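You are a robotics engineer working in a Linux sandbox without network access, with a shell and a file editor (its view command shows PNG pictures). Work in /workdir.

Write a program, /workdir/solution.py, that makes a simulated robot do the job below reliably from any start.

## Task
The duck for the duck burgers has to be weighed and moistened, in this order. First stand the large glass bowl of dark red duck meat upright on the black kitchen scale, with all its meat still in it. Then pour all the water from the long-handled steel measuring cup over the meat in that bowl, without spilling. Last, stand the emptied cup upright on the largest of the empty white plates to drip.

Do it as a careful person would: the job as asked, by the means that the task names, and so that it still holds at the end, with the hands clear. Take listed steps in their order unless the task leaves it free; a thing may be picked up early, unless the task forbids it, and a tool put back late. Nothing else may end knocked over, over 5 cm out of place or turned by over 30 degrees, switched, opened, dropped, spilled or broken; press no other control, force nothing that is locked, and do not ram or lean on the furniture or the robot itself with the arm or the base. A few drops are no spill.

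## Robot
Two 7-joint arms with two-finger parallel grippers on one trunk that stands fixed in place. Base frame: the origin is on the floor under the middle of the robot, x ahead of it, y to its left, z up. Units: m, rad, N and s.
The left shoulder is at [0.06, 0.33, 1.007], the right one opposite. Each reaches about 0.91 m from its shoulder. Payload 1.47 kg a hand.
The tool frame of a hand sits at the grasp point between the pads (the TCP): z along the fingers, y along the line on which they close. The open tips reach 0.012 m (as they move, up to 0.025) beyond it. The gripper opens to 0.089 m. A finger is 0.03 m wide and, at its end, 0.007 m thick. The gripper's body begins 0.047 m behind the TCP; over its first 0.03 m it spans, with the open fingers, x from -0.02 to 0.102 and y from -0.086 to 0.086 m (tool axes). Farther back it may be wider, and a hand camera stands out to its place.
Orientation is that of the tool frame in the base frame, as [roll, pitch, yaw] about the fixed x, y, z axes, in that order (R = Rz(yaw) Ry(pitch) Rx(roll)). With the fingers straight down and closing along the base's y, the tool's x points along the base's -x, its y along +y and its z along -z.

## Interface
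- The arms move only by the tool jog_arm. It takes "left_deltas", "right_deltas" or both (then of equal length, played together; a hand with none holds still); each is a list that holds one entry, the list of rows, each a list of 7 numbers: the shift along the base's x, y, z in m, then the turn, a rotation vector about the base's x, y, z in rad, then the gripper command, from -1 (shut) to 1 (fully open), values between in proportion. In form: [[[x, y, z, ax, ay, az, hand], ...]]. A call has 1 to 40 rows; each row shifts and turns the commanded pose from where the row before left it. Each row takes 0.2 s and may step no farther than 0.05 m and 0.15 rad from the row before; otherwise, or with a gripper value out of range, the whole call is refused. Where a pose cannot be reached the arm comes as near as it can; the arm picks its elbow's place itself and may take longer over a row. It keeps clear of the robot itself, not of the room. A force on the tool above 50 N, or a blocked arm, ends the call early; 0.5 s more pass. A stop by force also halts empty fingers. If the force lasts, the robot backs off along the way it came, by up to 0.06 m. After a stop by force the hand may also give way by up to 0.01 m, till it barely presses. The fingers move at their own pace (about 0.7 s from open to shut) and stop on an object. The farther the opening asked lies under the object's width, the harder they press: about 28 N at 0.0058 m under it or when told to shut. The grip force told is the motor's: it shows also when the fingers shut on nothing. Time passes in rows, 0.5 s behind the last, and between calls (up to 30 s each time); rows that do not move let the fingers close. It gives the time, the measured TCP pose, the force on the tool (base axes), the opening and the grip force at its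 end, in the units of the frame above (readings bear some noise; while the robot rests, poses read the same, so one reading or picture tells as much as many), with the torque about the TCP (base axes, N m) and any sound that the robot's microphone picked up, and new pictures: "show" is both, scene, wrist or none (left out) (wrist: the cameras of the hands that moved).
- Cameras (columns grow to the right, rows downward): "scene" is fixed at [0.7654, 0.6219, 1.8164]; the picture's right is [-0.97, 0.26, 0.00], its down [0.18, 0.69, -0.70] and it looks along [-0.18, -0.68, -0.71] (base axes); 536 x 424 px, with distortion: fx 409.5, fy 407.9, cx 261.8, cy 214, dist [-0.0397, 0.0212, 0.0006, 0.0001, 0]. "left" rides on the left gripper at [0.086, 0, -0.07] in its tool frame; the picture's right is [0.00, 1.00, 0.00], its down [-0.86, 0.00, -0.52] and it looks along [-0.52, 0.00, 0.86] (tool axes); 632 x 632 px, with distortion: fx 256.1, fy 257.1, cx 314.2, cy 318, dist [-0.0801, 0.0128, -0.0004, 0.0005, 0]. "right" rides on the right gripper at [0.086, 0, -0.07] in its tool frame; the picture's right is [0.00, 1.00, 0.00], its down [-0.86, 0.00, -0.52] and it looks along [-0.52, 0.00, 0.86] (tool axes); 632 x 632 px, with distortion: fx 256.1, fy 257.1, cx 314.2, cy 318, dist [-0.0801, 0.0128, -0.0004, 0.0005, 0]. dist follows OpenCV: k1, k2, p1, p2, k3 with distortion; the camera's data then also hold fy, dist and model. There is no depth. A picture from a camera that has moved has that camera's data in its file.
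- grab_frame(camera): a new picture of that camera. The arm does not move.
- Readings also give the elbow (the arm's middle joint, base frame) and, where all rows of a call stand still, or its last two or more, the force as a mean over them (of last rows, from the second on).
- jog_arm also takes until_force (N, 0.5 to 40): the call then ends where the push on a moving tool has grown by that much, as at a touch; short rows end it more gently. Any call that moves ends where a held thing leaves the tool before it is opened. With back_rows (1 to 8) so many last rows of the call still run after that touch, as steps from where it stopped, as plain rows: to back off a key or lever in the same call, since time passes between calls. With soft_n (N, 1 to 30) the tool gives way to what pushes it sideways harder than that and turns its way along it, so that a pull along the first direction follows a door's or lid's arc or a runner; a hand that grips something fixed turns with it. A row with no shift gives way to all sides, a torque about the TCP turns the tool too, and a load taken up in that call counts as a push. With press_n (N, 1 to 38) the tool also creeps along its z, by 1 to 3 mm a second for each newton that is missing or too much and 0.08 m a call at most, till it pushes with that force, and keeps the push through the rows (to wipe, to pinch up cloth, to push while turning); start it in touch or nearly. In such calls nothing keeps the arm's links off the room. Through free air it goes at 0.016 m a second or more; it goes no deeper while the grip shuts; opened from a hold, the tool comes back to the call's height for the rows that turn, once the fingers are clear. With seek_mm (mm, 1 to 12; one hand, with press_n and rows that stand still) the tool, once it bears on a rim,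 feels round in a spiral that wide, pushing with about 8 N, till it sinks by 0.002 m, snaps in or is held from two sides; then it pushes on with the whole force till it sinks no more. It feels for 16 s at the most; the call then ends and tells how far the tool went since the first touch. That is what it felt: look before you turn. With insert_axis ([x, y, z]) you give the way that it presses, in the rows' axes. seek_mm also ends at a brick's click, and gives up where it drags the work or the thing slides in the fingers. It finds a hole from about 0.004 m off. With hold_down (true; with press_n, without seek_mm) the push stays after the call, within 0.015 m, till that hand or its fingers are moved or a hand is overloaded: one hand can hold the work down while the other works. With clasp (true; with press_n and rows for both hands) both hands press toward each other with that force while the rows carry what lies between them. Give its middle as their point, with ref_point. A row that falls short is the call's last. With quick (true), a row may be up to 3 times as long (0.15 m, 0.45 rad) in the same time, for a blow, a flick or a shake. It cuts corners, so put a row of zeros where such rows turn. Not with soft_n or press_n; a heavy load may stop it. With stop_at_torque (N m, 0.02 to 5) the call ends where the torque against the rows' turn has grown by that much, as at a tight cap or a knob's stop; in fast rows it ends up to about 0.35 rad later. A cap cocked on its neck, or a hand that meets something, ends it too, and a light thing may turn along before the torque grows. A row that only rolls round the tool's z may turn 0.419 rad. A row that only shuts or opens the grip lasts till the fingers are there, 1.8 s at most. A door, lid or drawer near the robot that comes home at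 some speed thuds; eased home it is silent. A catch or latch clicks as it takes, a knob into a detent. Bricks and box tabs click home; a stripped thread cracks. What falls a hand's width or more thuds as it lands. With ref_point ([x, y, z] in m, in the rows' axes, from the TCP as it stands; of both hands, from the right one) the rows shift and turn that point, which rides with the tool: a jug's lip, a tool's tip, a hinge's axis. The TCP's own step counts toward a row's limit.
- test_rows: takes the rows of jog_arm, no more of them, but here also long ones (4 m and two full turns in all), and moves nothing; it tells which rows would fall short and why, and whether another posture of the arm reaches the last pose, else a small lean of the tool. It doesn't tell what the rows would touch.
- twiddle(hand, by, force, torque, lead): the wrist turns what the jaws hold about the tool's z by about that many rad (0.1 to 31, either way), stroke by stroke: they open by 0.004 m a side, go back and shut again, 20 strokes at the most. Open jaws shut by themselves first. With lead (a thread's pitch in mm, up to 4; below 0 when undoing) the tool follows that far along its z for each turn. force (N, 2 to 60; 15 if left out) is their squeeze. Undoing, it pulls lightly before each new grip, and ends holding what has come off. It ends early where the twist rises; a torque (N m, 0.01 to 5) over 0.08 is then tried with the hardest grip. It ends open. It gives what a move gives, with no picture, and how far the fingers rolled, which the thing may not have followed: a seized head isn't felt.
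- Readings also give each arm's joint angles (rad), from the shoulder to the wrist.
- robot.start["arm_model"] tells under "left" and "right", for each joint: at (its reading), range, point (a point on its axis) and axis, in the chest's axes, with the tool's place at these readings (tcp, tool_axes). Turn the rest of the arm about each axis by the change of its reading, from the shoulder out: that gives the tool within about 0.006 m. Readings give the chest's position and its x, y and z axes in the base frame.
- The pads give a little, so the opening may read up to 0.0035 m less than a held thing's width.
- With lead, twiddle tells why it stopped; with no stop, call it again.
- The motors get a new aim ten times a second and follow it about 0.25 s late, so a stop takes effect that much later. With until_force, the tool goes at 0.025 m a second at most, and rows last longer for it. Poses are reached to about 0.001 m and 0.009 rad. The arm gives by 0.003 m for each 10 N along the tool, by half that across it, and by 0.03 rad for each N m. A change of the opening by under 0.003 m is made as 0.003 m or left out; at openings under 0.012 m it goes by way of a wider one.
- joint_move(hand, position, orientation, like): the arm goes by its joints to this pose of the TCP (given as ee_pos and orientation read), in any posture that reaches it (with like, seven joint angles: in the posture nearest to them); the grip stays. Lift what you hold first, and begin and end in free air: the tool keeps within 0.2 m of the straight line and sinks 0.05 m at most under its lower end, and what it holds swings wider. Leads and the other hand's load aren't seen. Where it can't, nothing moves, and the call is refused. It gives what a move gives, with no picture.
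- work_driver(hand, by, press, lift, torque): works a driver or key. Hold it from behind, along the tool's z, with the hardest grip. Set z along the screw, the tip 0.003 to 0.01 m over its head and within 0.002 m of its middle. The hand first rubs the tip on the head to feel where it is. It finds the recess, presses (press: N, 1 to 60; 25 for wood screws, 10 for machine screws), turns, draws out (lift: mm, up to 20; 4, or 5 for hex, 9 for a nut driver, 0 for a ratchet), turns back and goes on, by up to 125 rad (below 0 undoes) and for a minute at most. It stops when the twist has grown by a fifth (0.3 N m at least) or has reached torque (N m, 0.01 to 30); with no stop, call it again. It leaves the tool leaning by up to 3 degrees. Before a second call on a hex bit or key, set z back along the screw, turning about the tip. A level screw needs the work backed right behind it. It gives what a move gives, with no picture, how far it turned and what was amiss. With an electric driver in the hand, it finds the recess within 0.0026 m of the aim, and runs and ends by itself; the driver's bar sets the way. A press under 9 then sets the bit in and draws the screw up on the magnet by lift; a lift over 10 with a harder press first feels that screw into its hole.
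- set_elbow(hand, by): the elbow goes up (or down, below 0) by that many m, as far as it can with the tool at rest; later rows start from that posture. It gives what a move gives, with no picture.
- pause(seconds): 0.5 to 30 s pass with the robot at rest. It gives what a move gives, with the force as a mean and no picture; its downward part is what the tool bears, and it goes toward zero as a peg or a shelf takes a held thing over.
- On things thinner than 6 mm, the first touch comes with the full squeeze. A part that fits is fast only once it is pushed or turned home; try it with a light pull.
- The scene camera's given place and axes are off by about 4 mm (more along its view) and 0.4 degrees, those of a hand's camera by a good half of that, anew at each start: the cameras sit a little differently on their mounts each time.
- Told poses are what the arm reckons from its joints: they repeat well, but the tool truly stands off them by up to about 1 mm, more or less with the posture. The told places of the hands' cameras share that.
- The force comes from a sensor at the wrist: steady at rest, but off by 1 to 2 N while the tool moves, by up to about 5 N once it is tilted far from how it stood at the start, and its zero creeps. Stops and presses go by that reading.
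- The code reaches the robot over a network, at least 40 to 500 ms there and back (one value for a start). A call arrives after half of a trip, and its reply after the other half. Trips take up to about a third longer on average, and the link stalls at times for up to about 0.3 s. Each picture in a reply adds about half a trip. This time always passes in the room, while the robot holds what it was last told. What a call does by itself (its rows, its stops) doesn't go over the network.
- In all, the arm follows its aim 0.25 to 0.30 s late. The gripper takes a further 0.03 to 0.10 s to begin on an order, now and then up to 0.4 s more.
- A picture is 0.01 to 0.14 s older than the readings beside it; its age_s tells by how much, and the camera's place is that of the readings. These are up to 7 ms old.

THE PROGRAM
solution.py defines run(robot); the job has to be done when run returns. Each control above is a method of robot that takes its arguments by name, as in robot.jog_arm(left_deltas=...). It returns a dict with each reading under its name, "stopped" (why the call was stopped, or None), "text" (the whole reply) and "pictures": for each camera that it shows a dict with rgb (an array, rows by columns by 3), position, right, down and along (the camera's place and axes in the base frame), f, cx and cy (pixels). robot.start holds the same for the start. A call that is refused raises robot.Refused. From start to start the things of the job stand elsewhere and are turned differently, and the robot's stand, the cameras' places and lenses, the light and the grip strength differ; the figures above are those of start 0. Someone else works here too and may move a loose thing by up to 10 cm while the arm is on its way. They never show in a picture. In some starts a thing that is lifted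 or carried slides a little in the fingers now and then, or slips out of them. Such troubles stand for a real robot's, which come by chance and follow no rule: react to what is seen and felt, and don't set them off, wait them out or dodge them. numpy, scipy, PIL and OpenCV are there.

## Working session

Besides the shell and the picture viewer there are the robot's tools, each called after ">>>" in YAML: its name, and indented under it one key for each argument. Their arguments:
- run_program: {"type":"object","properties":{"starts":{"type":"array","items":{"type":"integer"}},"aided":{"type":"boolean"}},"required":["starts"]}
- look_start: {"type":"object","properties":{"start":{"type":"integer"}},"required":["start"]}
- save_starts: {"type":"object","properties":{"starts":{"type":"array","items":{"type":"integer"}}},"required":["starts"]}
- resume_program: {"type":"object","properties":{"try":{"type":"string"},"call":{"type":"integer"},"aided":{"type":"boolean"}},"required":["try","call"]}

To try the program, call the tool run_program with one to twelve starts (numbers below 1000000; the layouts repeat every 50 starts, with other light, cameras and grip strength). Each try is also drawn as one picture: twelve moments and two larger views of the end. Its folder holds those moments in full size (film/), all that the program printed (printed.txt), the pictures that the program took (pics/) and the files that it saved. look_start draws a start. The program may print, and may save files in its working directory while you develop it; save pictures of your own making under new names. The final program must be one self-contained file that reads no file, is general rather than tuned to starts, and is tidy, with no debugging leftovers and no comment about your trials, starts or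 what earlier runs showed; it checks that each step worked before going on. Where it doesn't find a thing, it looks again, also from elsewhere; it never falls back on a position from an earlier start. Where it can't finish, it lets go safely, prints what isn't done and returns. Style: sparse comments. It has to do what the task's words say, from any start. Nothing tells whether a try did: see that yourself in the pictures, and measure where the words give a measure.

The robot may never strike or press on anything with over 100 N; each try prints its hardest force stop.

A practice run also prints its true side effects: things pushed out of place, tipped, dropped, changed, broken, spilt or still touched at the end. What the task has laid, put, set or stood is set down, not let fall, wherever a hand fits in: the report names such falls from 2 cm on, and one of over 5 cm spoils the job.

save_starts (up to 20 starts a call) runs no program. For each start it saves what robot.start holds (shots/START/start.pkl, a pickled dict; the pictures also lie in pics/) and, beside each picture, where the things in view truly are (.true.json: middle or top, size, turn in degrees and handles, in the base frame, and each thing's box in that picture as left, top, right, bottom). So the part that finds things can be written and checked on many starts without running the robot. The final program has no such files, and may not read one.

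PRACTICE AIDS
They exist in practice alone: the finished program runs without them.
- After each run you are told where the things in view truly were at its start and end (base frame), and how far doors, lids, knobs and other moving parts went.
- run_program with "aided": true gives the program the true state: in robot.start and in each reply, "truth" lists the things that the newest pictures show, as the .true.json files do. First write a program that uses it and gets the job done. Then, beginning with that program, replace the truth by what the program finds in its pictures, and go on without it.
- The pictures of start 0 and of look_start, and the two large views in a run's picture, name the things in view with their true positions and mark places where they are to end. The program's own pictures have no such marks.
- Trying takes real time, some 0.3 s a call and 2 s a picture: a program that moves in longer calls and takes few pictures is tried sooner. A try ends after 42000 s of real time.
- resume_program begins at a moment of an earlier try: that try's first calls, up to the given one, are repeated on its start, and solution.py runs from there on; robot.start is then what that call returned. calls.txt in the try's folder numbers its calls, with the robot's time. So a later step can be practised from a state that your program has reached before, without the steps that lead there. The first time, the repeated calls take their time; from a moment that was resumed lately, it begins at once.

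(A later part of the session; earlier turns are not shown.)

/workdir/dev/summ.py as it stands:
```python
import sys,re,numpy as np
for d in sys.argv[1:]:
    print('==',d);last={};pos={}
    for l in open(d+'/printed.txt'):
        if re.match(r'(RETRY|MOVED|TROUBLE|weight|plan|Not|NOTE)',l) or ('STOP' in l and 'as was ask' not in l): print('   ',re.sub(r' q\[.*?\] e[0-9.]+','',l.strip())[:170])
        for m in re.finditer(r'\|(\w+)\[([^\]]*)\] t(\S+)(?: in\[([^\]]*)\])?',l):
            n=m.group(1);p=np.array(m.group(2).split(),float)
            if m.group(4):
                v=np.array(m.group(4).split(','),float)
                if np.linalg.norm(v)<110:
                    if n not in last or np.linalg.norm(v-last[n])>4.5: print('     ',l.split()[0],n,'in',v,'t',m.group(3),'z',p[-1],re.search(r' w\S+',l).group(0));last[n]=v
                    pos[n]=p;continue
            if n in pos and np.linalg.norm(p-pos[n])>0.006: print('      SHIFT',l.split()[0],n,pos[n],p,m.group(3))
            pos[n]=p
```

>>> run_program:
  starts: [35,36,37,38,39,40,41,42]
  aided: true

```text
start 35: the program ran to its end; ended at 212 s after 122 calls; force stops 0; side effects: spilled 28 ml or g; something was spilt; picture: runs/015_start35/film.png
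truly, at the start (base frame, m): large glass bowl middle [0.92, -0.319, 0.968], turned 90.0 degrees; kitchen scale pan top [0.617, 0.165, 0.948], turned 90.0 degrees; measuring cup middle [0.662, -0.073, 0.956], turned 115.0 degrees; side plate top [0.85, 0.01, 0.936], turned 90.0 degrees; tomato ketchup bottle flip lid middle [0.565, 0.34, 1.13], turned to -0.0 degrees (shut 0.0, open 150.0)
truly, at the end (base frame, m): large glass bowl middle [0.621, 0.164, 0.986], turned 144.0 degrees; kitchen scale pan top [0.617, 0.165, 0.948], turned 90.0 degrees; measuring cup middle [0.809, -0.005, 0.962], turned -156.0 degrees; side plate top [0.85, 0.01, 0.936], turned 90.0 degrees; duck meat piece middle [0.601, 0.136, 0.991]; tomato ketchup bottle flip lid middle [0.565, 0.34, 1.13], turned to -0.0 degrees (shut 0.0, open 150.0); duck meat piece middle [0.643, 0.19, 0.989]; duck meat piece middle [0.62, 0.164, 0.966]; kitchen scale middle [0.635, 0.165, 0.939], turned 90.0 degrees; tomato ketchup bottle middle [0.565, 0.34, 1.028], turned 90.0 degrees; kitchen scale tare button middle [0.721, 0.22, 0.949], slid to -0.0 (shut 0.0, open 0.002); mild mustard bottle middle [0.56, 0.44, 1.022], turned 90.0 degrees; pepper mill middle [0.56, 0.62, 1.02], turned 90.0 degrees; bun heel middle [0.83, 0.204, 0.938]; side plate middle [0.85, 0.01, 0.94], turned 90.0 degrees
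truly, parts that move: tomato ketchup bottle flip lid turns from 0 (shut) to 150 (open) degrees: -0 at the start, -0 to -0 on the way, -0 at the end; scoop thumb lever turns from 0 (shut) to 12 (open) degrees: -0 at the start, -0 to -0 on the way, -0 at the end; kitchen scale tare button slides from 0 (shut) to 2 (open) mm: -0 at the start, -0 to -0 on the way, -0 at the end
0.1 0.0 1.9 -0.0 0.3 0.0] e1.30 w0.0888 g0.1 f[1.5 -0.2 -0.2]
  pic 45 right g/advance/inspect_bowl/inspect
  see bowl 0.92 [0.624, 0.162, 0.947] yaw0 err[3, -2]
  meat 941
  pic 46 right g/advance/glance
  see cup 1.00 [0.856, 0.008, 0.927] yaw-158 err[8, -4]
  212.3 jog_a r p[0.552 0.1 1.23] q[0.7 0.0 0.1 1.7 -0.0 0.6 0.0] e1.30 w0.0888 g0.0 f[1.6 -0.2 -0.5]
Note: the cup slipped out of the fingers and may have spilt.
The bowl is on the scale, the water is poured and the cup is on the plate.

start 36: the program ran to its end; ended at 221 s after 103 calls; force stops 0; side effects: none; picture: runs/015_start36/film.png
truly, at the start (base frame, m): large glass bowl middle [0.92, -0.219, 0.968], turned 90.0 degrees; kitchen scale pan top [0.617, 0.265, 0.948], turned 90.0 degrees; measuring cup middle [0.647, -0.068, 0.956], turned -6.0 degrees; side plate top [0.85, 0.11, 0.936], turned 90.0 degrees; tomato ketchup bottle flip lid middle [0.565, 0.44, 1.13], turned to -0.0 degrees (shut 0.0, open 150.0)
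truly, at the end (base frame, m): large glass bowl middle [0.618, 0.271, 0.986], turned 134.0 degrees; kitchen scale pan top [0.617, 0.265, 0.948], turned 90.0 degrees; measuring cup middle [0.888, 0.105, 0.962], turned -6.0 degrees; side plate top [0.85, 0.11, 0.936], turned 90.0 degrees; tomato ketchup bottle flip lid middle [0.565, 0.44, 1.13], turned to -0.0 degrees (shut 0.0, open 150.0); duck meat piece middle [0.593, 0.248, 0.991]; duck meat piece middle [0.644, 0.293, 0.989]; tomato ketchup bottle middle [0.565, 0.44, 1.028], turned 90.0 degrees; duck meat piece middle [0.617, 0.271, 0.966]; kitchen scale middle [0.635, 0.265, 0.939], turned 90.0 degrees; kitchen scale tare button middle [0.721, 0.32, 0.949], slid to -0.0 (shut 0.0, open 0.002); mild mustard bottle middle [0.56, 0.54, 1.022], turned 90.0 degrees; bun heel middle [0.83, 0.304, 0.938]
truly, parts that move: tomato ketchup bottle flip lid turns from 0 (shut) to 150 (open) degrees: -0 at the start, -0 to -0 on the way, -0 at the end; scoop thumb lever turns from 0 (shut) to 12 (open) degrees: -0 at the start, -0 to -0 on the way, -0 at the end; kitchen scale tare button slides from 0 (shut) to 2 (open) mm: -0 at the start, -0 to -0 on the way, -0 at the end
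] yaw0 err[2, -1]
  216.3 jog_a l p[0.545 0.285 1.127] q[-0.3 -0.5 0.4 2.4 0.6 0.4 -0.4] e1.28 w0.0888 g0.0 f[0.6 -1.5 0.1]
  pic 37 left g/advance/inspect_bowl/inspect
  see bowl 0.86 [0.618, 0.269, 0.939] yaw0 err[0, -2]
  meat 836
  pic 38 left g/advance/glance
  see cup 1.00 [0.847, 0.108, 0.926] yaw-6 err[3, -2]
  220.5 jog_a l p[0.545 0.285 1.23] q[-0.4 -0.6 0.4 2.2 0.4 0.7 -0.3] e1.28 w0.0888 g0.1 f[0.5 -1.6 0.0]
The bowl is on the scale, the water is poured and the cup is on the plate.

start 37: the program ran to its end; ended at 260 s after 130 calls; force stops 0; side effects: none; picture: runs/015_start37/film.png
truly, at the start (base frame, m): large glass bowl middle [0.92, -0.198, 0.968], turned -177.0 degrees; kitchen scale pan top [0.617, 0.265, 0.948], turned 90.0 degrees; measuring cup middle [0.615, 0.058, 0.956], turned -33.0 degrees; side plate top [0.836, 0.054, 0.936], turned -8.0 degrees; tomato ketchup bottle flip lid middle [0.565, 0.44, 1.13], turned to -0.0 degrees (shut 0.0, open 150.0); kitchen scale middle [0.635, 0.265, 0.939], turned 90.0 degrees; tomato ketchup bottle middle [0.565, 0.44, 1.028], turned 90.0 degrees; half burger wrapper middle [0.686, -0.679, 0.947], its own corners [[0.684, -0.664, 0.934], [0.694, -0.667, 0.936], [0.698, -0.711, 0.93], [0.692, -0.713, 0.93]], 39% lying open; beef burger half middle [0.689, -0.704, 0.948]; beef burger half middle [0.69, -0.738, 0.948]
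truly, at the end (base frame, m): large glass bowl middle [0.621, 0.269, 0.986], turned -172.0 degrees; kitchen scale pan top [0.617, 0.265, 0.948], turned 90.0 degrees; measuring cup middle [0.871, 0.027, 0.962], turned -37.0 degrees; side plate top [0.836, 0.054, 0.936], turned -8.0 degrees; tomato ketchup bottle flip lid middle [0.565, 0.44, 1.13], turned to -0.0 degrees (shut 0.0, open 150.0); duck meat piece middle [0.621, 0.304, 0.989]; duck meat piece middle [0.625, 0.235, 0.991]; tomato ketchup bottle middle [0.565, 0.44, 1.028], turned 90.0 degrees; duck meat piece middle [0.621, 0.269, 0.966]; kitchen scale middle [0.635, 0.265, 0.939], turned 90.0 degrees; kitchen scale tare button middle [0.721, 0.32, 0.949], slid to -0.0 (shut 0.0, open 0.002); mild mustard bottle middle [0.56, 0.54, 1.022], turned 90.0 degrees; bun heel middle [0.83, 0.304, 0.938]; salt shaker middle [0.56, 0.64, 0.974], turned 90.0 degrees
truly, parts that move: tomato ketchup bottle flip lid turns from 0 (shut) to 150 (open) degrees: -0 at the start, -0 to -0 on the way, -0 at the end; scoop thumb lever turns from 0 (shut) to 12 (open) degrees: -0 at the start, -0 to -0 on the way, -0 at the end; kitchen scale tare button slides from 0 (shut) to 2 (open) mm: -0 at the start, -0 to -0 on the way, -0 at the end
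yaw0 err[1, -1]
  256.5 jog_a l p[0.533 0.281 1.127] q[-0.3 -0.6 0.4 2.5 0.6 0.4 -0.4] e1.28 w0.0888 g0.0 f[0.8 -0.3 -0.1]
  pic 41 left g/advance/inspect_bowl/inspect
  see bowl 0.87 [0.621, 0.268, 0.95] yaw0 err[0, -1]
  meat 940
  pic 42 left g/advance/glance
  see cup 1.03 [0.85, 0.043, 0.929] yaw-39 err[14, -10]
  260.1 jog_a l p[0.533 0.282 1.23] q[-0.4 -0.6 0.3 2.2 0.4 0.7 -0.3] e1.28 w0.0888 g0.1 f[0.7 -0.1 0.0]
The bowl is on the scale, the water is poured and the cup is on the plate.

start 38: the program ran to its end; ended at 179 s after 97 calls; force stops 0; side effects: none; picture: runs/015_start38/film.png
truly, at the start (base frame, m): large glass bowl middle [0.92, -0.269, 0.968], turned 90.0 degrees; kitchen scale pan top [0.617, 0.215, 0.948], turned 90.0 degrees; measuring cup middle [0.553, 0.028, 0.956], turned 82.0 degrees; side plate top [0.832, -0.043, 0.936], turned -92.0 degrees; tomato ketchup bottle flip lid middle [0.565, 0.39, 1.13], turned to -0.0 degrees (shut 0.0, open 150.0); tomato ketchup bottle middle [0.565, 0.39, 1.028], turned 90.0 degrees; kitchen scale middle [0.635, 0.215, 0.939], turned 90.0 degrees
truly, at the end (base frame, m): large glass bowl middle [0.626, 0.221, 0.986], turned 121.0 degrees; kitchen scale pan top [0.617, 0.215, 0.948], turned 90.0 degrees; measuring cup middle [0.874, -0.03, 0.962], turned 18.0 degrees; side plate top [0.832, -0.043, 0.936], turned -92.0 degrees; duck meat piece middle [0.593, 0.211, 0.991]; tomato ketchup bottle flip lid middle [0.565, 0.39, 1.13], turned to -0.0 degrees (shut 0.0, open 150.0); duck meat piece middle [0.656, 0.239, 0.99]; duck meat piece middle [0.625, 0.228, 0.966]; kitchen scale middle [0.635, 0.215, 0.939], turned 90.0 degrees; tomato ketchup bottle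 middle [0.565, 0.39, 1.028], turned 90.0 degrees; kitchen scale tare button middle [0.721, 0.27, 0.949], slid to -0.0 (shut 0.0, open 0.002); mild mustard bottle middle [0.56, 0.49, 1.022], turned 90.0 degrees; bun heel middle [0.83, 0.254, 0.938]; pepper mill middle [0.56, 0.67, 1.02], turned 90.0 degrees; salt shaker middle [0.56, 0.59, 0.974], turned 90.0 degrees; side plate middle [0.832, -0.043, 0.94], turned -92.0 degrees
truly, parts that move: tomato ketchup bottle flip lid turns from 0 (shut) to 150 (open) degrees: -0 at the start, -0 to -0 on the way, -0 at the end; scoop thumb lever turns from 0 (shut) to 12 (open) degrees: -0 at the start, -0 to -0 on the way, -0 at the end; kitchen scale tare button slides from 0 (shut) to 2 (open) mm: -0 at the start, -0 to -0 on the way, -0 at the end
aw0 err[3, -2]
  175.6 jog_a r p[0.569 0.152 1.127] q[1.2 0.2 -0.5 1.7 0.3 0.3 -0.2] e1.28 w0.0884 g0.1 f[1.7 -1.9 -1.3]
  pic 37 right g/advance/inspect_bowl/inspect
  see bowl 0.92 [0.629, 0.22, 0.954] yaw0 err[3, -1]
  meat 973
  pic 38 right g/advance/glance
  see cup 1.05 [0.842, -0.047, 0.936] yaw18 err[10, -4]
  178.7 jog_a r p[0.57 0.152 1.231] q[1.2 0.2 -0.5 1.4 0.2 0.6 -0.1] e1.28 w0.0884 g0.0 f[1.6 -1.8 -1.5]
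The bowl is on the scale, the water is poured and the cup is on the plate.

start 39: the program ran to its end; ended at 192 s after 112 calls; force stops 0; side effects: spilled 77 ml or g; something was spilt; picture: runs/015_start39/film.png
truly, at the start (base frame, m): large glass bowl middle [0.77, -0.219, 0.968], turned 90.0 degrees; kitchen scale pan top [0.467, 0.265, 0.948], turned 90.0 degrees; measuring cup middle [0.469, 0.087, 0.956], turned 179.0 degrees; side plate top [0.7, 0.11, 0.936], turned 90.0 degrees; tomato ketchup bottle flip lid middle [0.415, 0.44, 1.13], turned to -0.0 degrees (shut 0.0, open 150.0); kitchen scale middle [0.485, 0.265, 0.939], turned 90.0 degrees; half burger wrapper middle [0.536, -0.679, 0.947], its own corners [[0.534, -0.664, 0.934], [0.544, -0.667, 0.936], [0.548, -0.711, 0.93], [0.542, -0.713, 0.93]], 39% lying open; beef burger half middle [0.539, -0.704, 0.948]; tomato ketchup bottle middle [0.415, 0.44, 1.028], turned 90.0 degrees; beef burger half middle [0.54, -0.738, 0.948]; half burger wrapper middle [0.541, -0.764, 0.946], its own corners [[0.54, -0.782, 0.93], [0.536, -0.778, 0.93], [0.533, -0.729, 0.93], [0.537, -0.728, 0.93]], 41% lying open; kitchen scale tare button middle [0.571, 0.32, 0.949], slid to -0.0 (shut 0.0, open 0.002); processor start key middle [0.725, -0.599, 1.044], slid to -0.0 (shut 0.0, open 0.002); processor pulse key middle [0.743, -0.629, 1.044], slid to -0.0 (shut 0.0, open 0.002); portion scoop middle [0.629, -0.344, 0.942], turned 97.0 degrees; scoop thumb lever middle [0.594, -0.318, 0.949], turned to -0.0 degrees (shut 0.0, open 12.0)
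truly, at the end (base frame, m): large glass bowl middle [0.467, 0.276, 0.986], turned 165.0 degrees; kitchen scale pan top [0.467, 0.265, 0.948], turned 90.0 degrees; measuring cup middle [0.679, 0.078, 0.962], turned -124.0 degrees; side plate top [0.7, 0.11, 0.936], turned 90.0 degrees; tomato ketchup bottle flip lid middle [0.415, 0.44, 1.13], turned to -0.0 degrees (shut 0.0, open 150.0); duck meat piece middle [0.457, 0.243, 0.991]; duck meat piece middle [0.478, 0.309, 0.989]; duck meat piece middle [0.466, 0.276, 0.966]; kitchen scale middle [0.485, 0.265, 0.939], turned 90.0 degrees; tomato ketchup bottle middle [0.415, 0.44, 1.028], turned 90.0 degrees; mild mustard bottle middle [0.41, 0.54, 1.022], turned 90.0 degrees; kitchen scale tare button middle [0.571, 0.32, 0.949], slid to -0.0 (shut 0.0, open 0.002); salt shaker middle [0.41, 0.64, 0.974], turned 90.0 degrees; pepper mill middle [0.41, 0.72, 1.02], turned 90.0 degrees; bun heel middle [0.68, 0.304, 0.938]; side plate middle [0.7, 0.11, 0.94], turned 90.0 degrees
truly, parts that move: tomato ketchup bottle flip lid turns from 0 (shut) to 150 (open) degrees: -0 at the start, -0 to -0 on the way, -0 at the end; kitchen scale tare button slides from 0 (shut) to 2 (open) mm: -0 at the start, -0 to -0 on the way, -0 at the end; processor start key slides from 0 (shut) to 2 (open) mm: -0 at the start, -0 to -0 on the way, -0 at the end; processor pulse key slides from 0 (shut) to 2 (open) mm: -0 at the start, -0 to -0 on the way, -0 at the end; scoop thumb lever turns from 0 (shut) to 12 (open) degrees: -0 at the start, -0 to -0 on the way, -0 at the end; processor stop key slides from 0 (shut) to 2 (open) mm: -0 at the start, -0 to -0 on the way, -0 at the end
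0 0.8 2.0 0.0 0.3 -0.0] e1.30 w0.0888 g0.1 f[-0.3 0.0 -0.1]
  pic 44 right g/advance/inspect_bowl/inspect
  see bowl 0.96 [0.467, 0.275, 0.951] yaw0 err[0, -1]
  meat 981
  pic 45 right g/advance/glance
  see cup 1.00 [0.71, 0.108, 0.928] yaw-126 err[6, -6]
  192.0 jog_a r p[0.413 0.196 1.23] q[0.2 -0.0 0.7 1.7 0.0 0.6 -0.0] e1.30 w0.0888 g0.1 f[-0.2 0.2 -0.3]
Note: the cup slipped out of the fingers and may have spilt.
The bowl is on the scale, the water is poured and the cup is on the plate.

start 40: the program ran to its end; ended at 198 s after 101 calls; force stops 0; side effects: none; picture: runs/015_start40/film.png
truly, at the start (base frame, m): large glass bowl middle [0.92, -0.269, 0.968], turned 90.0 degrees; kitchen scale pan top [0.617, 0.215, 0.948], turned 90.0 degrees; measuring cup middle [0.601, 0.065, 0.956], turned -3.0 degrees; side plate top [0.808, -0.032, 0.936], turned 94.0 degrees; tomato ketchup bottle flip lid middle [0.565, 0.39, 1.13], turned to -0.0 degrees (shut 0.0, open 150.0)
truly, at the end (base frame, m): large glass bowl middle [0.621, 0.232, 0.986], turned 125.0 degrees; kitchen scale pan top [0.617, 0.215, 0.948], turned 90.0 degrees; measuring cup middle [0.847, -0.045, 0.962], turned -24.0 degrees; side plate top [0.808, -0.032, 0.936], turned 94.0 degrees; tomato ketchup bottle flip lid middle [0.565, 0.39, 1.13], turned to -0.0 degrees (shut 0.0, open 150.0); duck meat piece middle [0.593, 0.213, 0.991]; tomato ketchup bottle middle [0.565, 0.39, 1.028], turned 90.0 degrees; duck meat piece middle [0.65, 0.25, 0.989]; duck meat piece middle [0.62, 0.232, 0.966]; kitchen scale middle [0.635, 0.215, 0.939], turned 90.0 degrees; mild mustard bottle middle [0.56, 0.49, 1.022], turned 90.0 degrees; kitchen scale tare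 button middle [0.721, 0.27, 0.949], slid to -0.0 (shut 0.0, open 0.002); bun heel middle [0.83, 0.254, 0.938]; salt shaker middle [0.56, 0.59, 0.974], turned 90.0 degrees; steel turner middle [0.735, 0.585, 0.939], turned 90.0 degrees
truly, parts that move: tomato ketchup bottle flip lid turns from 0 (shut) to 150 (open) degrees: -0 at the start, -0 to -0 on the way, -0 at the end; scoop thumb lever turns from 0 (shut) to 12 (open) degrees: -0 at the start, -0 to -0 on the way, -0 at the end; kitchen scale tare button slides from 0 (shut) to 2 (open) mm: -0 at the start, -0 to -0 on the way, -0 at the end
4] yaw0 err[2, 1]
  194.7 jog_a l p[0.544 0.251 1.127] q[-2.1 0.7 2.4 2.4 -1.0 0.6 0.7] e1.26 w0.0889 g0.0 f[0.1 0.3 -0.6]
  pic 37 left g/advance/inspect_bowl/inspect
  see bowl 0.87 [0.623, 0.234, 0.951] yaw0 err[2, 2]
  meat 924
  pic 38 left g/advance/glance
  see cup 1.04 [0.821, -0.038, 0.928] yaw-24 err[13, -11]
  198.3 jog_a l p[0.544 0.25 1.23] q[-2.0 0.7 2.5 2.1 -0.8 0.8 0.6] e1.26 w0.0889 g0.1 f[0.0 0.2 -0.5]
The bowl is on the scale, the water is poured and the cup is on the plate.

start 41: the program ran to its end; ended at 186 s after 102 calls; force stops 0; side effects: none; picture: runs/015_start41/film.png
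truly, at the start (base frame, m): large glass bowl middle [0.92, -0.219, 0.968], turned 90.0 degrees; kitchen scale pan top [0.617, 0.265, 0.948], turned 90.0 degrees; measuring cup middle [0.635, 0.074, 0.956], turned -148.0 degrees; side plate top [0.856, -0.008, 0.936], turned 0.0 degrees; tomato ketchup bottle flip lid middle [0.565, 0.44, 1.13], turned to -0.0 degrees (shut 0.0, open 150.0); tomato ketchup bottle middle [0.565, 0.44, 1.028], turned 90.0 degrees; kitchen scale middle [0.635, 0.265, 0.939], turned 90.0 degrees
truly, at the end (base frame, m): large glass bowl middle [0.62, 0.269, 0.986], turned 128.0 degrees; kitchen scale pan top [0.617, 0.265, 0.948], turned 90.0 degrees; measuring cup middle [0.807, 0.001, 0.962], turned 173.0 degrees; side plate top [0.856, -0.008, 0.936], turned 0.0 degrees; tomato ketchup bottle flip lid middle [0.565, 0.44, 1.13], turned to -0.0 degrees (shut 0.0, open 150.0); duck meat piece middle [0.593, 0.248, 0.991]; tomato ketchup bottle middle [0.565, 0.44, 1.028], turned 90.0 degrees; duck meat piece middle [0.648, 0.289, 0.989]; duck meat piece middle [0.619, 0.269, 0.966]; kitchen scale middle [0.635, 0.265, 0.939], turned 90.0 degrees; kitchen scale tare button middle [0.721, 0.32, 0.949], slid to -0.0 (shut 0.0, open 0.002); mild mustard bottle middle [0.56, 0.54, 1.022], turned 90.0 degrees; bun heel middle [0.83, 0.304, 0.938]; salt shaker middle [0.56, 0.64, 0.974], turned 90.0 degrees
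truly, parts that move: tomato ketchup bottle flip lid turns from 0 (shut) to 150 (open) degrees: -0 at the start, -0 to -0 on the way, -0 at the end; scoop thumb lever turns from 0 (shut) to 12 (open) degrees: -0 at the start, -0 to -0 on the way, -0 at the end; kitchen scale tare button slides from 0 (shut) to 2 (open) mm: -0 at the start, -0 to -0 on the way, -0 at the end
928] yaw0 err[2, 0]
  183.2 jog_a l p[0.524 0.279 1.127] q[-0.0 -0.6 0.1 2.5 0.2 0.3 -0.2] e1.28 w0.0887 g0.0 f[0.8 0.1 0.4]
  pic 36 left g/advance/inspect_bowl/inspect
  see bowl 0.87 [0.622, 0.267, 0.943] yaw0 err[2, -2]
  meat 890
  pic 37 left g/advance/glance
  see cup 0.89 [0.859, -0.01, 0.928] yaw172 err[8, -6]
  186.3 jog_a l p[0.525 0.28 1.23] q[-0.1 -0.6 0.1 2.2 0.2 0.6 -0.1] e1.28 w0.0887 g0.0 f[0.3 0.2 0.9]
The bowl is on the scale, the water is poured and the cup is on the plate.

start 42: the program ran to its end; ended at 245 s after 131 calls; force stops 0; side effects: none; picture: runs/015_start42/film.png
truly, at the start (base frame, m): large glass bowl middle [0.92, -0.219, 0.968], turned 90.0 degrees; kitchen scale pan top [0.617, 0.265, 0.948], turned 90.0 degrees; measuring cup middle [0.583, 0.024, 0.956], turned -48.0 degrees; side plate top [0.819, 0.001, 0.936], turned -79.0 degrees; tomato ketchup bottle flip lid middle [0.565, 0.44, 1.13], turned to -0.0 degrees (shut 0.0, open 150.0); tomato ketchup bottle middle [0.565, 0.44, 1.028], turned 90.0 degrees; kitchen scale middle [0.635, 0.265, 0.939], turned 90.0 degrees
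truly, at the end (base frame, m): large glass bowl middle [0.618, 0.268, 0.986], turned 128.0 degrees; kitchen scale pan top [0.617, 0.265, 0.948], turned 90.0 degrees; measuring cup middle [0.852, -0.028, 0.962], turned -42.0 degrees; side plate top [0.819, 0.001, 0.936], turned -79.0 degrees; tomato ketchup bottle flip lid middle [0.565, 0.44, 1.13], turned to -0.0 degrees (shut 0.0, open 150.0); duck meat piece middle [0.591, 0.247, 0.991]; duck meat piece middle [0.647, 0.287, 0.989]; tomato ketchup bottle middle [0.565, 0.44, 1.028], turned 90.0 degrees; duck meat piece middle [0.618, 0.268, 0.966]; kitchen scale middle [0.635, 0.265, 0.939], turned 90.0 degrees; kitchen scale tare button middle [0.721, 0.32, 0.949], slid to -0.0 (shut 0.0, open 0.002); mild mustard bottle middle [0.56, 0.54, 1.022], turned 90.0 degrees; bun heel middle [0.83, 0.304, 0.938]; salt shaker middle [0.56, 0.64, 0.974], turned 90.0 degrees
truly, parts that move: tomato ketchup bottle flip lid turns from 0 (shut) to 150 (open) degrees: -0 at the start, -0 to -0 on the way, -0 at the end; scoop thumb lever turns from 0 (shut) to 12 (open) degrees: -0 at the start, -0 to -0 on the way, -0 at the end; kitchen scale tare button slides from 0 (shut) to 2 (open) mm: -0 at the start, -0 to -0 on the way, -0 at the end
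0 err[-1, 0]
  241.6 jog_a l p[0.531 0.279 1.127] q[0.9 -0.7 -0.7 2.4 -1.0 0.6 0.7] e1.25 w0.0889 g0.2 f[-0.4 0.6 0.3]
  pic 46 left g/advance/inspect_bowl/inspect
  see bowl 0.84 [0.615, 0.267, 0.951] yaw0 err[-3, -1]
  meat 917
  pic 47 left g/advance/glance
  see cup 1.06 [0.832, -0.014, 0.926] yaw-43 err[13, -15]
  244.9 jog_a l p[0.531 0.278 1.23] q[1.0 -0.7 -0.6 2.2 -0.8 0.8 0.6] e1.25 w0.0889 g0.1 f[-0.3 0.6 0.1]
The bowl is on the scale, the water is poured and the cup is on the plate.
```

```bash
cd /workdir && python3 dev/summ.py runs/015_*; for d in runs/015_*; do grep -h -B1 " joint " $d/printed.txt | grep "q\[" | sed 's/ e1.*//; s/ p\[.*\] q/ /' | tr -d '\n'; echo; done
```

```text
== runs/015_start35
    plan right c1.2 az-13 lean54 z0.991
      42.9 bowl in [-35.  54.  32.] t 0 z 0.968  w0.0092
    plan left c3.1 az-36 lean43 z0.968 lip-103 to-2
      103.3 cup in [-33. -22. -15.] t 0 z 0.956  w0.0784
    111.8 jog_a l p[0.618 0.065 1.103] w0.0599 g0.0 f[-0.6 0.4 -0.4] |bowl[0.621 0.164 0.986] t0 |cup[0.659 0.002 0.953] t15 STOP stopped in row 11 (left hand): the held thin
      SHIFT 111.8 cup [ 0.663 -0.072  1.09 ] [0.659 0.002 0.953] 15
    RETRY advance the left arm was stopped on its way
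      SHIFT 113.4 cup [0.659 0.002 0.953] [ 0.662 -0.007  0.956] 0
    plan right c4.2 az75 lean43 z0.968 lip-135 to26
      142.9 cup in [-38.  -1. -20.] t 0 z 0.956  w0.0776
    Note: the cup slipped out of the fingers and may have spilt.
== runs/015_start36
    plan right c1.5 az8 lean54 z0.991
      50.7 bowl in [-36. -54.  33.] t 1 z 0.968  w0.0088
      62.3 bowl in [-37. -54.  38.] t 2 z 1.05  w0.0068
    plan left c2.2 az-6 lean50 z0.966 lip62 to9
      128.3 cup in [19.  1. 39.] t 0 z 0.975  w0.0776
      197.0 cup in [23.  1. 34.] t 3 z 0.999  w0.0772
== runs/015_start37
    plan right c2.3 az42 lean47 z0.991
      54.0 bowl in [-29.  55.  39.] t 0 z 0.987  w0.008
    plan left c2.0 az-14 lean50 z0.966 lip63 to-6
      119.7 cup in [17. 14. 37.] t 0 z 0.956  w0.0788
    RETRY advance the left arm fell short of its aim
    plan left c0.1 az-16 lean44 z0.966
      220.8 cup in [22. 12. 36.] t 0 z 0.956  w0.0792
== runs/015_start38
    plan right c1.6 az8 lean54 z0.991
      46.6 bowl in [-37. -54.  33.] t 1 z 0.968  w0.0089
      51.8 bowl in [-49. -41.  45.] t 15 z 1.032  w0.0152
      57.2 bowl in [-39. -55.  42.] t 2 z 1.048  w0.0079
    plan right c2.7 az81 lean50 z0.966 lip-62 to44
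      103.1 cup in [18.  1. 38.] t 0 z 0.956  w0.0775
      128.5 cup in [24.  1. 34.] t 78 z 1.074  w0.0772
    NOTE slid
      134.0 cup in [36.  0. 29.] t 102 z 1.081  w0.0772
    NOTE slid
      143.8 cup in [41.  1. 25.] t 48 z 1.065  w0.0769
      SHIFT 166.9 cup [ 0.874 -0.028  0.971] [ 0.874 -0.03   0.962] 0
== runs/015_start39
    plan right c0.5 az-18 lean47 z0.991
      47.9 bowl in [-29.  55.  38.] t 0 z 0.988  w0.0084
      65.2 bowl in [-30.  55.  43.] t 1 z 1.013  w0.0075
    plan right c2.3 az32 lean43 z0.968 lip-103 to41
      93.7 cup in [-32. -23. -14.] t 0 z 0.956  w0.0789
    102.0 jog_a r p[0.467 0.219 1.103] w0.06 g0.0 f[-0.5 -0.1 -0.2] |bowl[0.467 0.276 0.986] t0 |cup[0.443 0.099 0.951] t31 STOP stopped in row 9 (right hand): the held thing
      SHIFT 102.0 cup [0.469 0.087 1.091] [0.443 0.099 0.951] 31
    RETRY advance the right arm was stopped on its way
      SHIFT 103.6 cup [0.443 0.099 0.951] [0.458 0.094 0.956] 0
    plan right c2.4 az51 lean43 z0.968 lip209 to41
      121.0 cup in [-37.  12. -17.] t 0 z 0.956  w0.0792
    Note: the cup slipped out of the fingers and may have spilt.
== runs/015_start40
    plan right c1.7 az8 lean54 z0.991
      45.7 bowl in [-37. -54.  32.] t 0 z 0.968  w0.0091
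      56.8 bowl in [-41. -53.  42.] t 3 z 1.044  w0.0077
    plan left c2.2 az-3 lean50 z0.966 lip62 to5
      114.8 cup in [20. -1. 39.] t 0 z 0.956  w0.0777
    NOTE slid
== runs/015_start41
    plan right c1.6 az8 lean54 z0.991
      45.6 bowl in [-36. -55.  33.] t 1 z 0.969  w0.0085
    plan left c3.9 az16 lean43 z0.968 lip209 to9
      110.3 cup in [-39.  11. -18.] t 0 z 0.975  w0.0793
== runs/015_start42
    plan right c1.6 az8 lean54 z0.991
      46.7 bowl in [-36. -56.  36.] t 1 z 0.969  w0.0082
    plan left c1.9 az-31 lean50 z0.966 lip63 to-7
      111.3 cup in [18. 13. 38.] t 0 z 0.956  w0.0792
    RETRY advance the left arm fell short of its aim
    plan left c0.1 az-30 lean50 z0.966
  16.1 jog_a l [0.4 -0.8 -0.6 1.9 0.1 1.2 -0.6]  17.5 joint l [-0.2 -0.6 -0.4 1.9 0.5 1.3 -1.0]  84.8 jog_a r [0.3 -0.8 -0.6 1.9 0.2 1.2 -0.7]  86.1 joint r [-0.2 -0.6 -0.4 1.9 0.5 1.3 -1.0]  124.9 jog_a l [0.5 -0.9 -0.6 1.9 -0.1 1.2 -0.5]  126.5 joint l [-0.2 -0.6 -0.4 1.9 0.5 1.3 -1.0]
  17.1 jog_a l [0.5 -0.9 -0.6 1.9 -0.0 1.2 -0.6]  18.9 joint l [-0.2 -0.6 -0.4 1.8 0.5 1.3 -1.0]  23.8 jog_a r [-0.1 -0.7 0.5 1.9 0.3 1.1 0.1]  25.4 joint r [0.4 -0.6 0.2 1.9 -0.2 1.0 0.4]  100.5 jog_a r [0.5 -0.9 -0.6 1.9 -0.1 1.2 -0.5]  102.3 joint r [-0.2 -0.6 -0.4 1.9 0.5 1.3 -1.0]  107.8 jog_a l [-1.1 -0.6 1.5 1.6 0.3 0.8 0.4]  111.5 joint l [1.2 0.1 -0.4 1.5 -0.6 0.9 0.9]  181.7 jog_a l [-0.6 -0.3 0.7 1.9 -0.1 0.6 0.4]  183.2 joint l [-0.1 -0.2 0.3 1.9 -0.4 0.7 0.6]
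  19.8 jog_a l [0.6 -1.0 -0.6 1.9 -0.2 1.2 -0.4]  21.8 joint l [-0.2 -0.6 -0.4 1.8 0.5 1.3 -1.0]  26.4 jog_a r [-0.0 -0.7 0.4 1.9 0.2 1.0 0.2]  27.9 joint r [0.4 -0.6 0.2 1.9 -0.2 1.0 0.4]  97.9 jog_a r [0.6 -1.0 -0.6 1.9 -0.2 1.2 -0.4]  99.8 joint r [-0.2 -0.6 -0.4 1.8 0.5 1.3 -1.0]  104.0 jog_a l [-0.5 -0.5 0.8 2.0 0.4 0.6 -0.1]  105.9 joint l [0.3 -0.3 0.2 2.0 -0.2 0.6 0.4]  199.2 jog_a l [-1.1 1.2 2.4 2.1 -1.4 1.4 0.8]  204.5 joint l [-0.0 -0.6 0.4 2.2 0.4 0.7 -0.3]
  17.6 jog_a l [0.7 -1.0 -0.6 1.9 -0.3 1.2 -0.4]  19.4 joint l [-0.2 -0.6 -0.4 1.8 0.5 1.3 -1.0]  23.8 jog_a r [-0.0 -0.7 0.4 1.9 0.2 1.1 0.1]  25.2 joint r [0.4 -0.6 0.2 1.9 -0.2 1.0 0.4]  90.5 jog_a r [1.7 -0.2 -1.4 1.6 0.6 1.2 -1.2]  92.6 joint r [0.8 -0.0 -0.5 1.6 0.8 1.3 -1.3]
  19.1 jog_a l [0.6 -1.0 -0.6 1.9 -0.1 1.2 -0.5]  20.8 joint l [-0.2 -0.6 -0.4 1.8 0.5 1.3 -1.0]  25.1 jog_a r [-0.1 -0.7 0.5 1.9 0.2 1.1 0.1]  26.6 joint r [0.4 -0.6 0.2 1.9 -0.2 1.1 0.4]
  16.7 jog_a l [0.3 -0.8 -0.6 1.9 0.1 1.2 -0.7]  18.2 joint l [-0.2 -0.6 -0.4 1.8 0.5 1.3 -1.0]  93.1 jog_a r [0.3 -0.8 -0.6 1.9 0.2 1.2 -0.7]  94.6 joint r [-0.2 -0.6 -0.4 1.8 0.5 1.3 -1.0]  99.0 jog_a l [-0.7 -0.7 0.9 2.0 0.4 0.7 0.2]  100.9 joint l [0.1 -0.4 0.5 2.0 -0.4 0.7 0.7]
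  17.4 jog_a l [0.5 -0.9 -0.6 1.9 -0.1 1.2 -0.5]  18.9 joint l [-0.2 -0.6 -0.4 1.8 0.5 1.3 -1.0]  23.2 jog_a r [-0.2 -0.8 0.5 1.9 0.3 1.1 0.1]  24.7 joint r [0.4 -0.6 0.2 1.9 -0.2 1.1 0.4]  86.9 jog_a r [0.3 -0.8 -0.6 1.9 0.1 1.2 -0.6]  88.3 joint r [-0.2 -0.6 -0.4 1.8 0.5 1.3 -1.0]  92.6 jog_a l [-1.5 -0.4 1.8 1.4 -0.0 1.0 0.7]  96.6 joint l [1.3 0.2 -0.8 1.4 -0.4 1.1 0.9]  156.3 jog_a l [-0.6 -0.3 0.7 1.9 0.0 0.8 0.3]  157.8 joint l [-0.0 -0.2 0.3 1.9 -0.3 0.8 0.5]
  16.2 jog_a l [0.7 -1.0 -0.6 1.9 -0.3 1.2 -0.4]  18.1 joint l [-0.2 -0.6 -0.4 1.8 0.5 1.3 -1.0]  22.5 jog_a r [-0.4 -0.8 0.6 1.9 0.5 1.1 -0.1]  24.3 joint r [0.4 -0.6 0.2 1.9 -0.2 1.1 0.4]  92.7 jog_a r [0.5 -0.9 -0.6 1.9 -0.1 1.2 -0.5]  94.3 joint r [-0.2 -0.6 -0.4 1.8 0.5 1.3 -1.0]  190.9 joint l [0.4 0.3 0.0 1.3 -0.0 0.7 0.0]
```

```bash
cd /workdir && for s in 37 42; do grep "q\[\|RETRY\|test" runs/015_start$s/printed.txt | sed 's/ w0.*//' | awk '$1>95 || $1=="RETRY" || $1=="test"' | cut -c1-250 | sed -n 4,36p; echo; done; grep -A1 -B3 "w0.0152" runs/015_start38/printed.txt | cut -c1-220
```

```text
  test every row is in reach
  97.9 jog_a r p[0.4 -0.5 1.337] q[0.6 -1.0 -0.6 1.9 -0.2 1.2 -0.4] e1.20
  99.8 joint r p[0.4 -0.5 1.337] q[-0.2 -0.6 -0.4 1.8 0.5 1.3 -1.0] e1.27
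  test every row is in reach
  104.0 jog_a l p[0.541 0.092 1.23] q[-0.5 -0.5 0.8 2.0 0.4 0.6 -0.1] e1.28
  105.9 joint l p[0.542 0.092 1.23] q[0.3 -0.3 0.2 2.0 -0.2 0.6 0.4] e1.30
  108.1 jog_a l p[0.541 0.092 1.083] q[0.1 -0.3 0.3 2.4 -0.4 0.2 0.6] e1.30
  110.7 jog_a l p[0.542 0.093 1.023] q[-0.2 -0.2 0.6 2.5 -0.7 0.0 0.8] e1.30
  112.8 set_e l p[0.542 0.093 1.024] q[-0.2 -0.2 0.6 2.5 -0.7 0.0 0.8] e1.30
  test every row is in reach
  117.4 jog_a l p[0.58 0.08 0.966] q[-1.4 -0.3 1.7 2.3 -1.1 -0.2 1.3] e1.29
  119.7 jog_a l p[0.58 0.08 0.966] q[-1.4 -0.3 1.7 2.3 -1.1 -0.2 1.3] e1.29
  121.5 jog_a l p[0.58 0.08 0.986] q[-1.3 -0.2 1.6 2.3 -1.1 -0.1 1.3] e1.29
  127.0 jog_a l p[0.58 0.08 1.102] q[-1.4 0.4 2.0 2.1 -1.2 0.6 1.1] e1.28
  130.2 jog_a l p[0.59 0.246 1.101] q[-1.7 0.7 2.1 2.3 -1.3 0.7 1.0] e1.25
  133.9 jog_a l p[0.597 0.236 1.09] q[-1.6 0.6 2.0 2.1 -1.0 0.8 1.1] e1.26
  142.3 jog_a l p[0.632 0.234 1.082] q[-1.5 0.4 1.8 2.0 -0.7 0.7 1.8] e1.28
  149.1 jog_a l p[0.64 0.254 1.09] q[-1.9 0.3 2.0 2.2 -0.8 0.3 2.6] e1.29
  155.5 jog_a l p[0.631 0.271 1.102] q[-1.1 2.1 2.1 2.4 -2.5 1.5 3.1] e0.89
  158.9 pause l p[0.631 0.271 1.102] q[-1.1 2.1 2.1 2.4 -2.5 1.5 3.1] e0.89
  160.2 jog_a l p[0.631 0.272 1.103] q[-1.1 2.1 2.2 2.4 -2.5 1.5 3.1] e0.89
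RETRY advance the left arm fell short of its aim
  161.9 pause l p[0.631 0.272 1.103] q[-1.1 2.1 2.2 2.4 -2.5 1.5 3.1] e0.89
  167.3 jog_a l p[0.63 0.272 1.103] q[-1.3 1.5 2.0 2.2 -1.8 1.1 1.4] e1.05
  172.7 jog_a l p[0.581 0.08 1.102] q[-0.9 1.1 2.0 2.1 -1.7 1.3 1.1] e1.16
  175.4 jog_a l p[0.58 0.08 0.996] q[-1.0 1.2 1.8 2.3 -2.0 1.2 1.3] e1.13
  176.7 pause l p[0.58 0.08 0.996] q[-1.0 1.2 1.8 2.3 -2.0 1.2 1.3] e1.13
  180.7 jog_a l p[0.581 0.08 0.966] q[-0.9 1.2 1.7 2.3 -2.0 1.2 1.3] e1.12
  182.3 jog_a l p[0.581 0.08 0.966] q[-0.9 1.2 1.7 2.3 -2.0 1.2 1.4] e1.12
  185.1 jog_a l p[0.535 0.09 1.035] q[-1.1 1.2 2.0 2.4 -1.8 1.2 1.3] e1.14
  188.1 jog_a l p[0.535 0.09 1.23] q[-1.0 1.0 2.3 1.9 -1.5 1.4 1.0] e1.20
  test every row is in reach
  190.9 jog_a l p[0.747 0.087 1.23] q[-0.5 1.1 1.9 1.2 -1.6 1.2 0.5] e1.17

  test every row is in reach
  test every row is in reach
  98.6 jog_a l p[0.521 0.07 1.231] q[-0.2 -0.5 0.6 2.1 0.6 0.6 -0.4] e1.29
  100.7 jog_a l p[0.523 0.07 1.082] q[-0.1 -0.3 0.6 2.4 0.7 0.2 -0.6] e1.30
  103.0 jog_a l p[0.523 0.071 1.023] q[0.1 -0.2 0.5 2.5 0.9 0.0 -0.8] e1.30
  104.8 set_e l p[0.522 0.071 1.023] q[0.1 -0.2 0.5 2.5 0.9 0.0 -0.8] e1.30
  test every row is in reach
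  109.3 jog_a l p[0.554 0.055 0.967] q[0.7 0.1 -0.0 2.1 2.3 -0.1 -2.2] e1.29
  111.3 jog_a l p[0.554 0.055 0.967] q[0.7 0.1 -0.0 2.1 2.3 -0.1 -2.2] e1.29
  113.0 jog_a l p[0.554 0.055 0.986] q[0.0 0.1 0.7 2.0 2.3 -0.2 -2.2] e1.29
  117.8 jog_a l p[0.554 0.055 1.102] q[-0.7 0.2 1.4 1.7 2.5 -0.6 -2.6] e1.29
  121.2 jog_a l p[0.59 0.239 1.101] q[-1.4 0.2 1.9 1.8 2.4 -0.6 -2.4] e1.30
  124.5 jog_a l p[0.597 0.229 1.09] q[-0.7 0.4 1.3 1.5 2.4 -0.9 -2.1] e1.27
  132.9 jog_a l p[0.63 0.232 1.082] q[-0.4 0.5 1.0 1.2 2.4 -1.1 -1.3] e1.25
  139.5 jog_a l p[0.639 0.253 1.09] q[-0.6 0.2 0.9 1.6 2.7 -0.6 -0.7] e1.29
  145.7 jog_a l p[0.628 0.268 1.1] q[-1.3 0.6 1.9 2.4 0.8 -0.8 1.2] e1.25
  148.9 pause l p[0.628 0.268 1.101] q[-1.3 0.6 1.9 2.4 0.8 -0.8 1.2] e1.25
  153.0 jog_a l p[0.63 0.233 1.082] q[-0.5 0.8 1.5 1.3 2.0 -1.3 -1.1] e1.21
  157.8 jog_a l p[0.596 0.245 1.102] q[-1.0 0.8 1.9 1.9 1.7 -1.1 -2.0] e1.23
  160.7 jog_a l p[0.596 0.245 1.23] q[-0.8 0.7 1.9 1.3 1.8 -1.3 -2.4] e1.24
  test every row is in reach
  162.2 jog_a l p[0.596 0.244 1.231] q[-0.8 0.7 1.9 1.3 1.8 -1.3 -2.4] e1.24
  165.9 jog_a l p[0.708 0.122 1.157] q[0.1 0.9 1.5 0.5 1.6 -1.3 -2.8] e1.17
RETRY advance the left arm fell short of its aim
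  167.6 pause l p[0.708 0.121 1.157] q[0.1 0.9 1.5 0.5 1.6 -1.3 -2.8] e1.17
  171.3 jog_a l p[0.554 0.055 1.157] q[-0.5 0.9 2.0 1.6 1.6 -1.3 -2.3] e1.20
  175.0 jog_a l p[0.554 0.055 0.996] q[-0.6 1.0 1.8 2.1 1.3 -1.1 -1.8] e1.17
  176.1 pause l p[0.554 0.055 0.997] q[-0.6 1.0 1.8 2.1 1.3 -1.1 -1.8] e1.17
  179.9 jog_a l p[0.554 0.055 0.967] q[-0.6 1.1 1.7 2.2 1.2 -1.1 -1.8] e1.16
  181.4 jog_a l p[0.554 0.055 0.967] q[-0.6 1.1 1.7 2.2 1.2 -1.1 -1.8] e1.16
  184.1 jog_a l p[0.513 0.078 1.035] q[-0.7 1.0 2.0 2.2 1.4 -1.2 -1.9] e1.18
  187.0 jog_a l p[0.514 0.078 1.231] q[-0.5 0.8 2.1 1.5 1.8 -1.4 -2.4] e1.24
  test left hand would fall short: row 1 (row 1: the arm is stretched; short by 0.111 m and 0.07 rad; another posture of the arm reaches the last pose)

  49.1 jog_a r p[0.908 -0.34 1.011] q[-0.0 0.9 0.0 1.1 0.4 0.3 0.0] e1.15 w0.0089 g27.7 f[1.2 -1.8 -6.0] |bowl[0.921 -0.272 0.986] t1 in[-37, -54, 33]
  pic 5 right weigh/pick/g/check_grip
  inhand bowl 3mm 1deg
  51.8 jog_a r p[0.903 -0.34 1.077] q[-0.0 0.8 -0.0 1.0 0.3 0.4 0.1] e1.17 w0.0152 g17.4 f[0.9 -2.3 -6.2] |bowl[0.917 -0.278 1.032] t15 in[-49, -41, 45]
  57.2 jog_a r p[0.743 -0.024 1.079] q[0.3 0.4 0.2 1.6 0.3 0.2 0.1] e1.25 w0.0079 g28.3 f[1.5 -1.7 -6.6] |bowl[0.733 0.049 1.048] t2 in[-39, -55, 42]
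```

```bash
cd /workdir && awk '/plan right c2.7/{p=1} p' runs/015_start38/printed.txt | grep -v "pic \|^ *$" | sed 's/ q\[.*\] e[0-9.]*//' | cut -c1-170 | sed -n 10,52p
```

```text
  96.8 set_e r p[0.543 -0.053 1.023] w0.0888 g0.1 f[1.7 -1.8 -1.6]
  test every row is in reach
  101.1 jog_a r p[0.549 -0.012 0.966] w0.0888 g0.2 f[1.6 -1.1 -1.3]
  inhand cup 4mm 0deg
  103.1 jog_a r p[0.549 -0.012 0.966] w0.0775 g27.7 f[1.5 -1.3 -1.0] |cup[0.555 0.028 0.956] t0 in[18, 1, 38]
  104.7 jog_a r p[0.55 -0.012 0.986] w0.0775 g28.1 f[1.9 -1.7 -3.1] |cup[0.556 0.028 0.976] t0 in[18, 1, 37]
  inhand cup 3mm 0deg
  see bowl 0.65 [0.632, 0.226, 0.951] yaw0 err[6, 5]
  108.5 jog_a r p[0.55 -0.012 1.101] w0.0775 g27.8 f[1.5 -1.4 -2.9] |cup[0.556 0.028 1.091] t0 in[18, 1, 37]
  112.6 jog_a r p[0.595 0.239 1.101] w0.0772 g27.7 f[1.5 -2.1 -3.0] |cup[0.624 0.266 1.093] t2 in[20, 1, 36]
  inhand cup 2mm 2deg
  115.9 jog_a r p[0.598 0.252 1.09] w0.0772 g28.2 f[1.3 -1.9 -3.0] |cup[0.632 0.271 1.076] t20 in[20, 1, 36]
  inhand cup 7mm 4deg
  see bowl 0.64 [0.638, 0.217, 0.94] yaw0 err[12, -4]
  122.9 jog_a r p[0.624 0.251 1.083] w0.0772 g27.6 f[1.5 -1.6 -2.7] |cup[0.659 0.258 1.063] t49 in[20, 1, 35]
  inhand cup 7mm 2deg
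  128.5 jog_a r p[0.637 0.239 1.094] w0.0772 g28.0 f[2.2 -2.5 -2.3] |cup[0.673 0.241 1.074] t78 in[24, 1, 34]
  inhand cup 9mm 7deg
NOTE slid
  134.0 jog_a r p[0.638 0.226 1.106] w0.0772 g27.4 f[3.1 -2.7 -2.1] |cup[0.677 0.221 1.081] t102 in[36, 0, 29]
  inhand cup 8mm 15deg
NOTE slid
  136.6 jog_a r p[0.638 0.232 1.112] w0.0772 g28.0 f[3.4 -3.0 -2.1] |cup[0.678 0.23 1.091] t110 in[35, 0, 28]
  inhand cup 0mm 0deg
  139.7 pause r p[0.638 0.232 1.112] w0.0772 g27.5 f[3.3 -2.8 -2.0] |cup[0.678 0.229 1.091] t110 in[36, 0, 28]
  143.8 jog_a r p[0.625 0.267 1.076] w0.0769 g27.3 f[1.5 -1.6 -2.3] |cup[0.67 0.255 1.065] t48 in[41, 1, 25]
  inhand cup 4mm 4deg
  148.5 jog_a r p[0.595 0.229 1.085] w0.0766 g27.6 f[1.3 -1.7 -2.0] |cup[0.63 0.261 1.097] t6 in[43, 0, 23]
  inhand cup 5mm 4deg
  see plate 0.57 [0.84, -0.048, 0.928] yaw0 err[8, -5] MISS
  see plate 0.68 [0.828, -0.035, 0.932] yaw0 err[-4, 8]
  155.2 jog_a r p[0.819 -0.048 1.071] w0.0766 g27.3 f[1.3 -1.3 -1.4] |cup[0.864 -0.032 1.083] t7 in[43, 0, 23]
  inhand cup 3mm 4deg
  see plate 0.23 [0.841, -0.052, 0.938] yaw0 err[9, -9] MISS
  see plate 0.96 [0.83, -0.037, 0.931] yaw0 err[-2, 6]
  158.1 jog_a r p[0.829 -0.044 1.01] w0.0766 g27.5 f[1.4 -1.4 -1.8] |cup[0.874 -0.029 1.023] t6 in[44, 1, 22]
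  inhand cup 5mm 4deg
  see plate 0.65 [0.836, -0.044, 0.933] yaw0 err[4, -1]
  160.5 jog_a r p[0.829 -0.044 0.986] w0.0766 g27.2 f[1.2 -1.5 -1.8] |cup[0.874 -0.029 0.998] t6 in[43, 1, 23]
  161.7 pause r p[0.829 -0.044 0.986] w0.0766 g27.4 f[0.8 -1.3 -1.5]
  165.4 jog_a r p[0.829 -0.043 0.959] w0.0766 g27.6 f[1.5 -1.4 -0.4] |cup[0.874 -0.028 0.971] t6 in[44, 1, 23] STOP stopped in row 16 (right hand): the force on the tool 
  166.9 jog_a r p[0.829 -0.043 0.959] w0.0884 g0.0 f[1.3 -1.6 -1.1] |cup[0.874 -0.03 0.962] t0
  169.5 jog_a r p[0.791 -0.058 1.033] w0.0884 g0.0 f[1.1 -1.5 -1.1]
```

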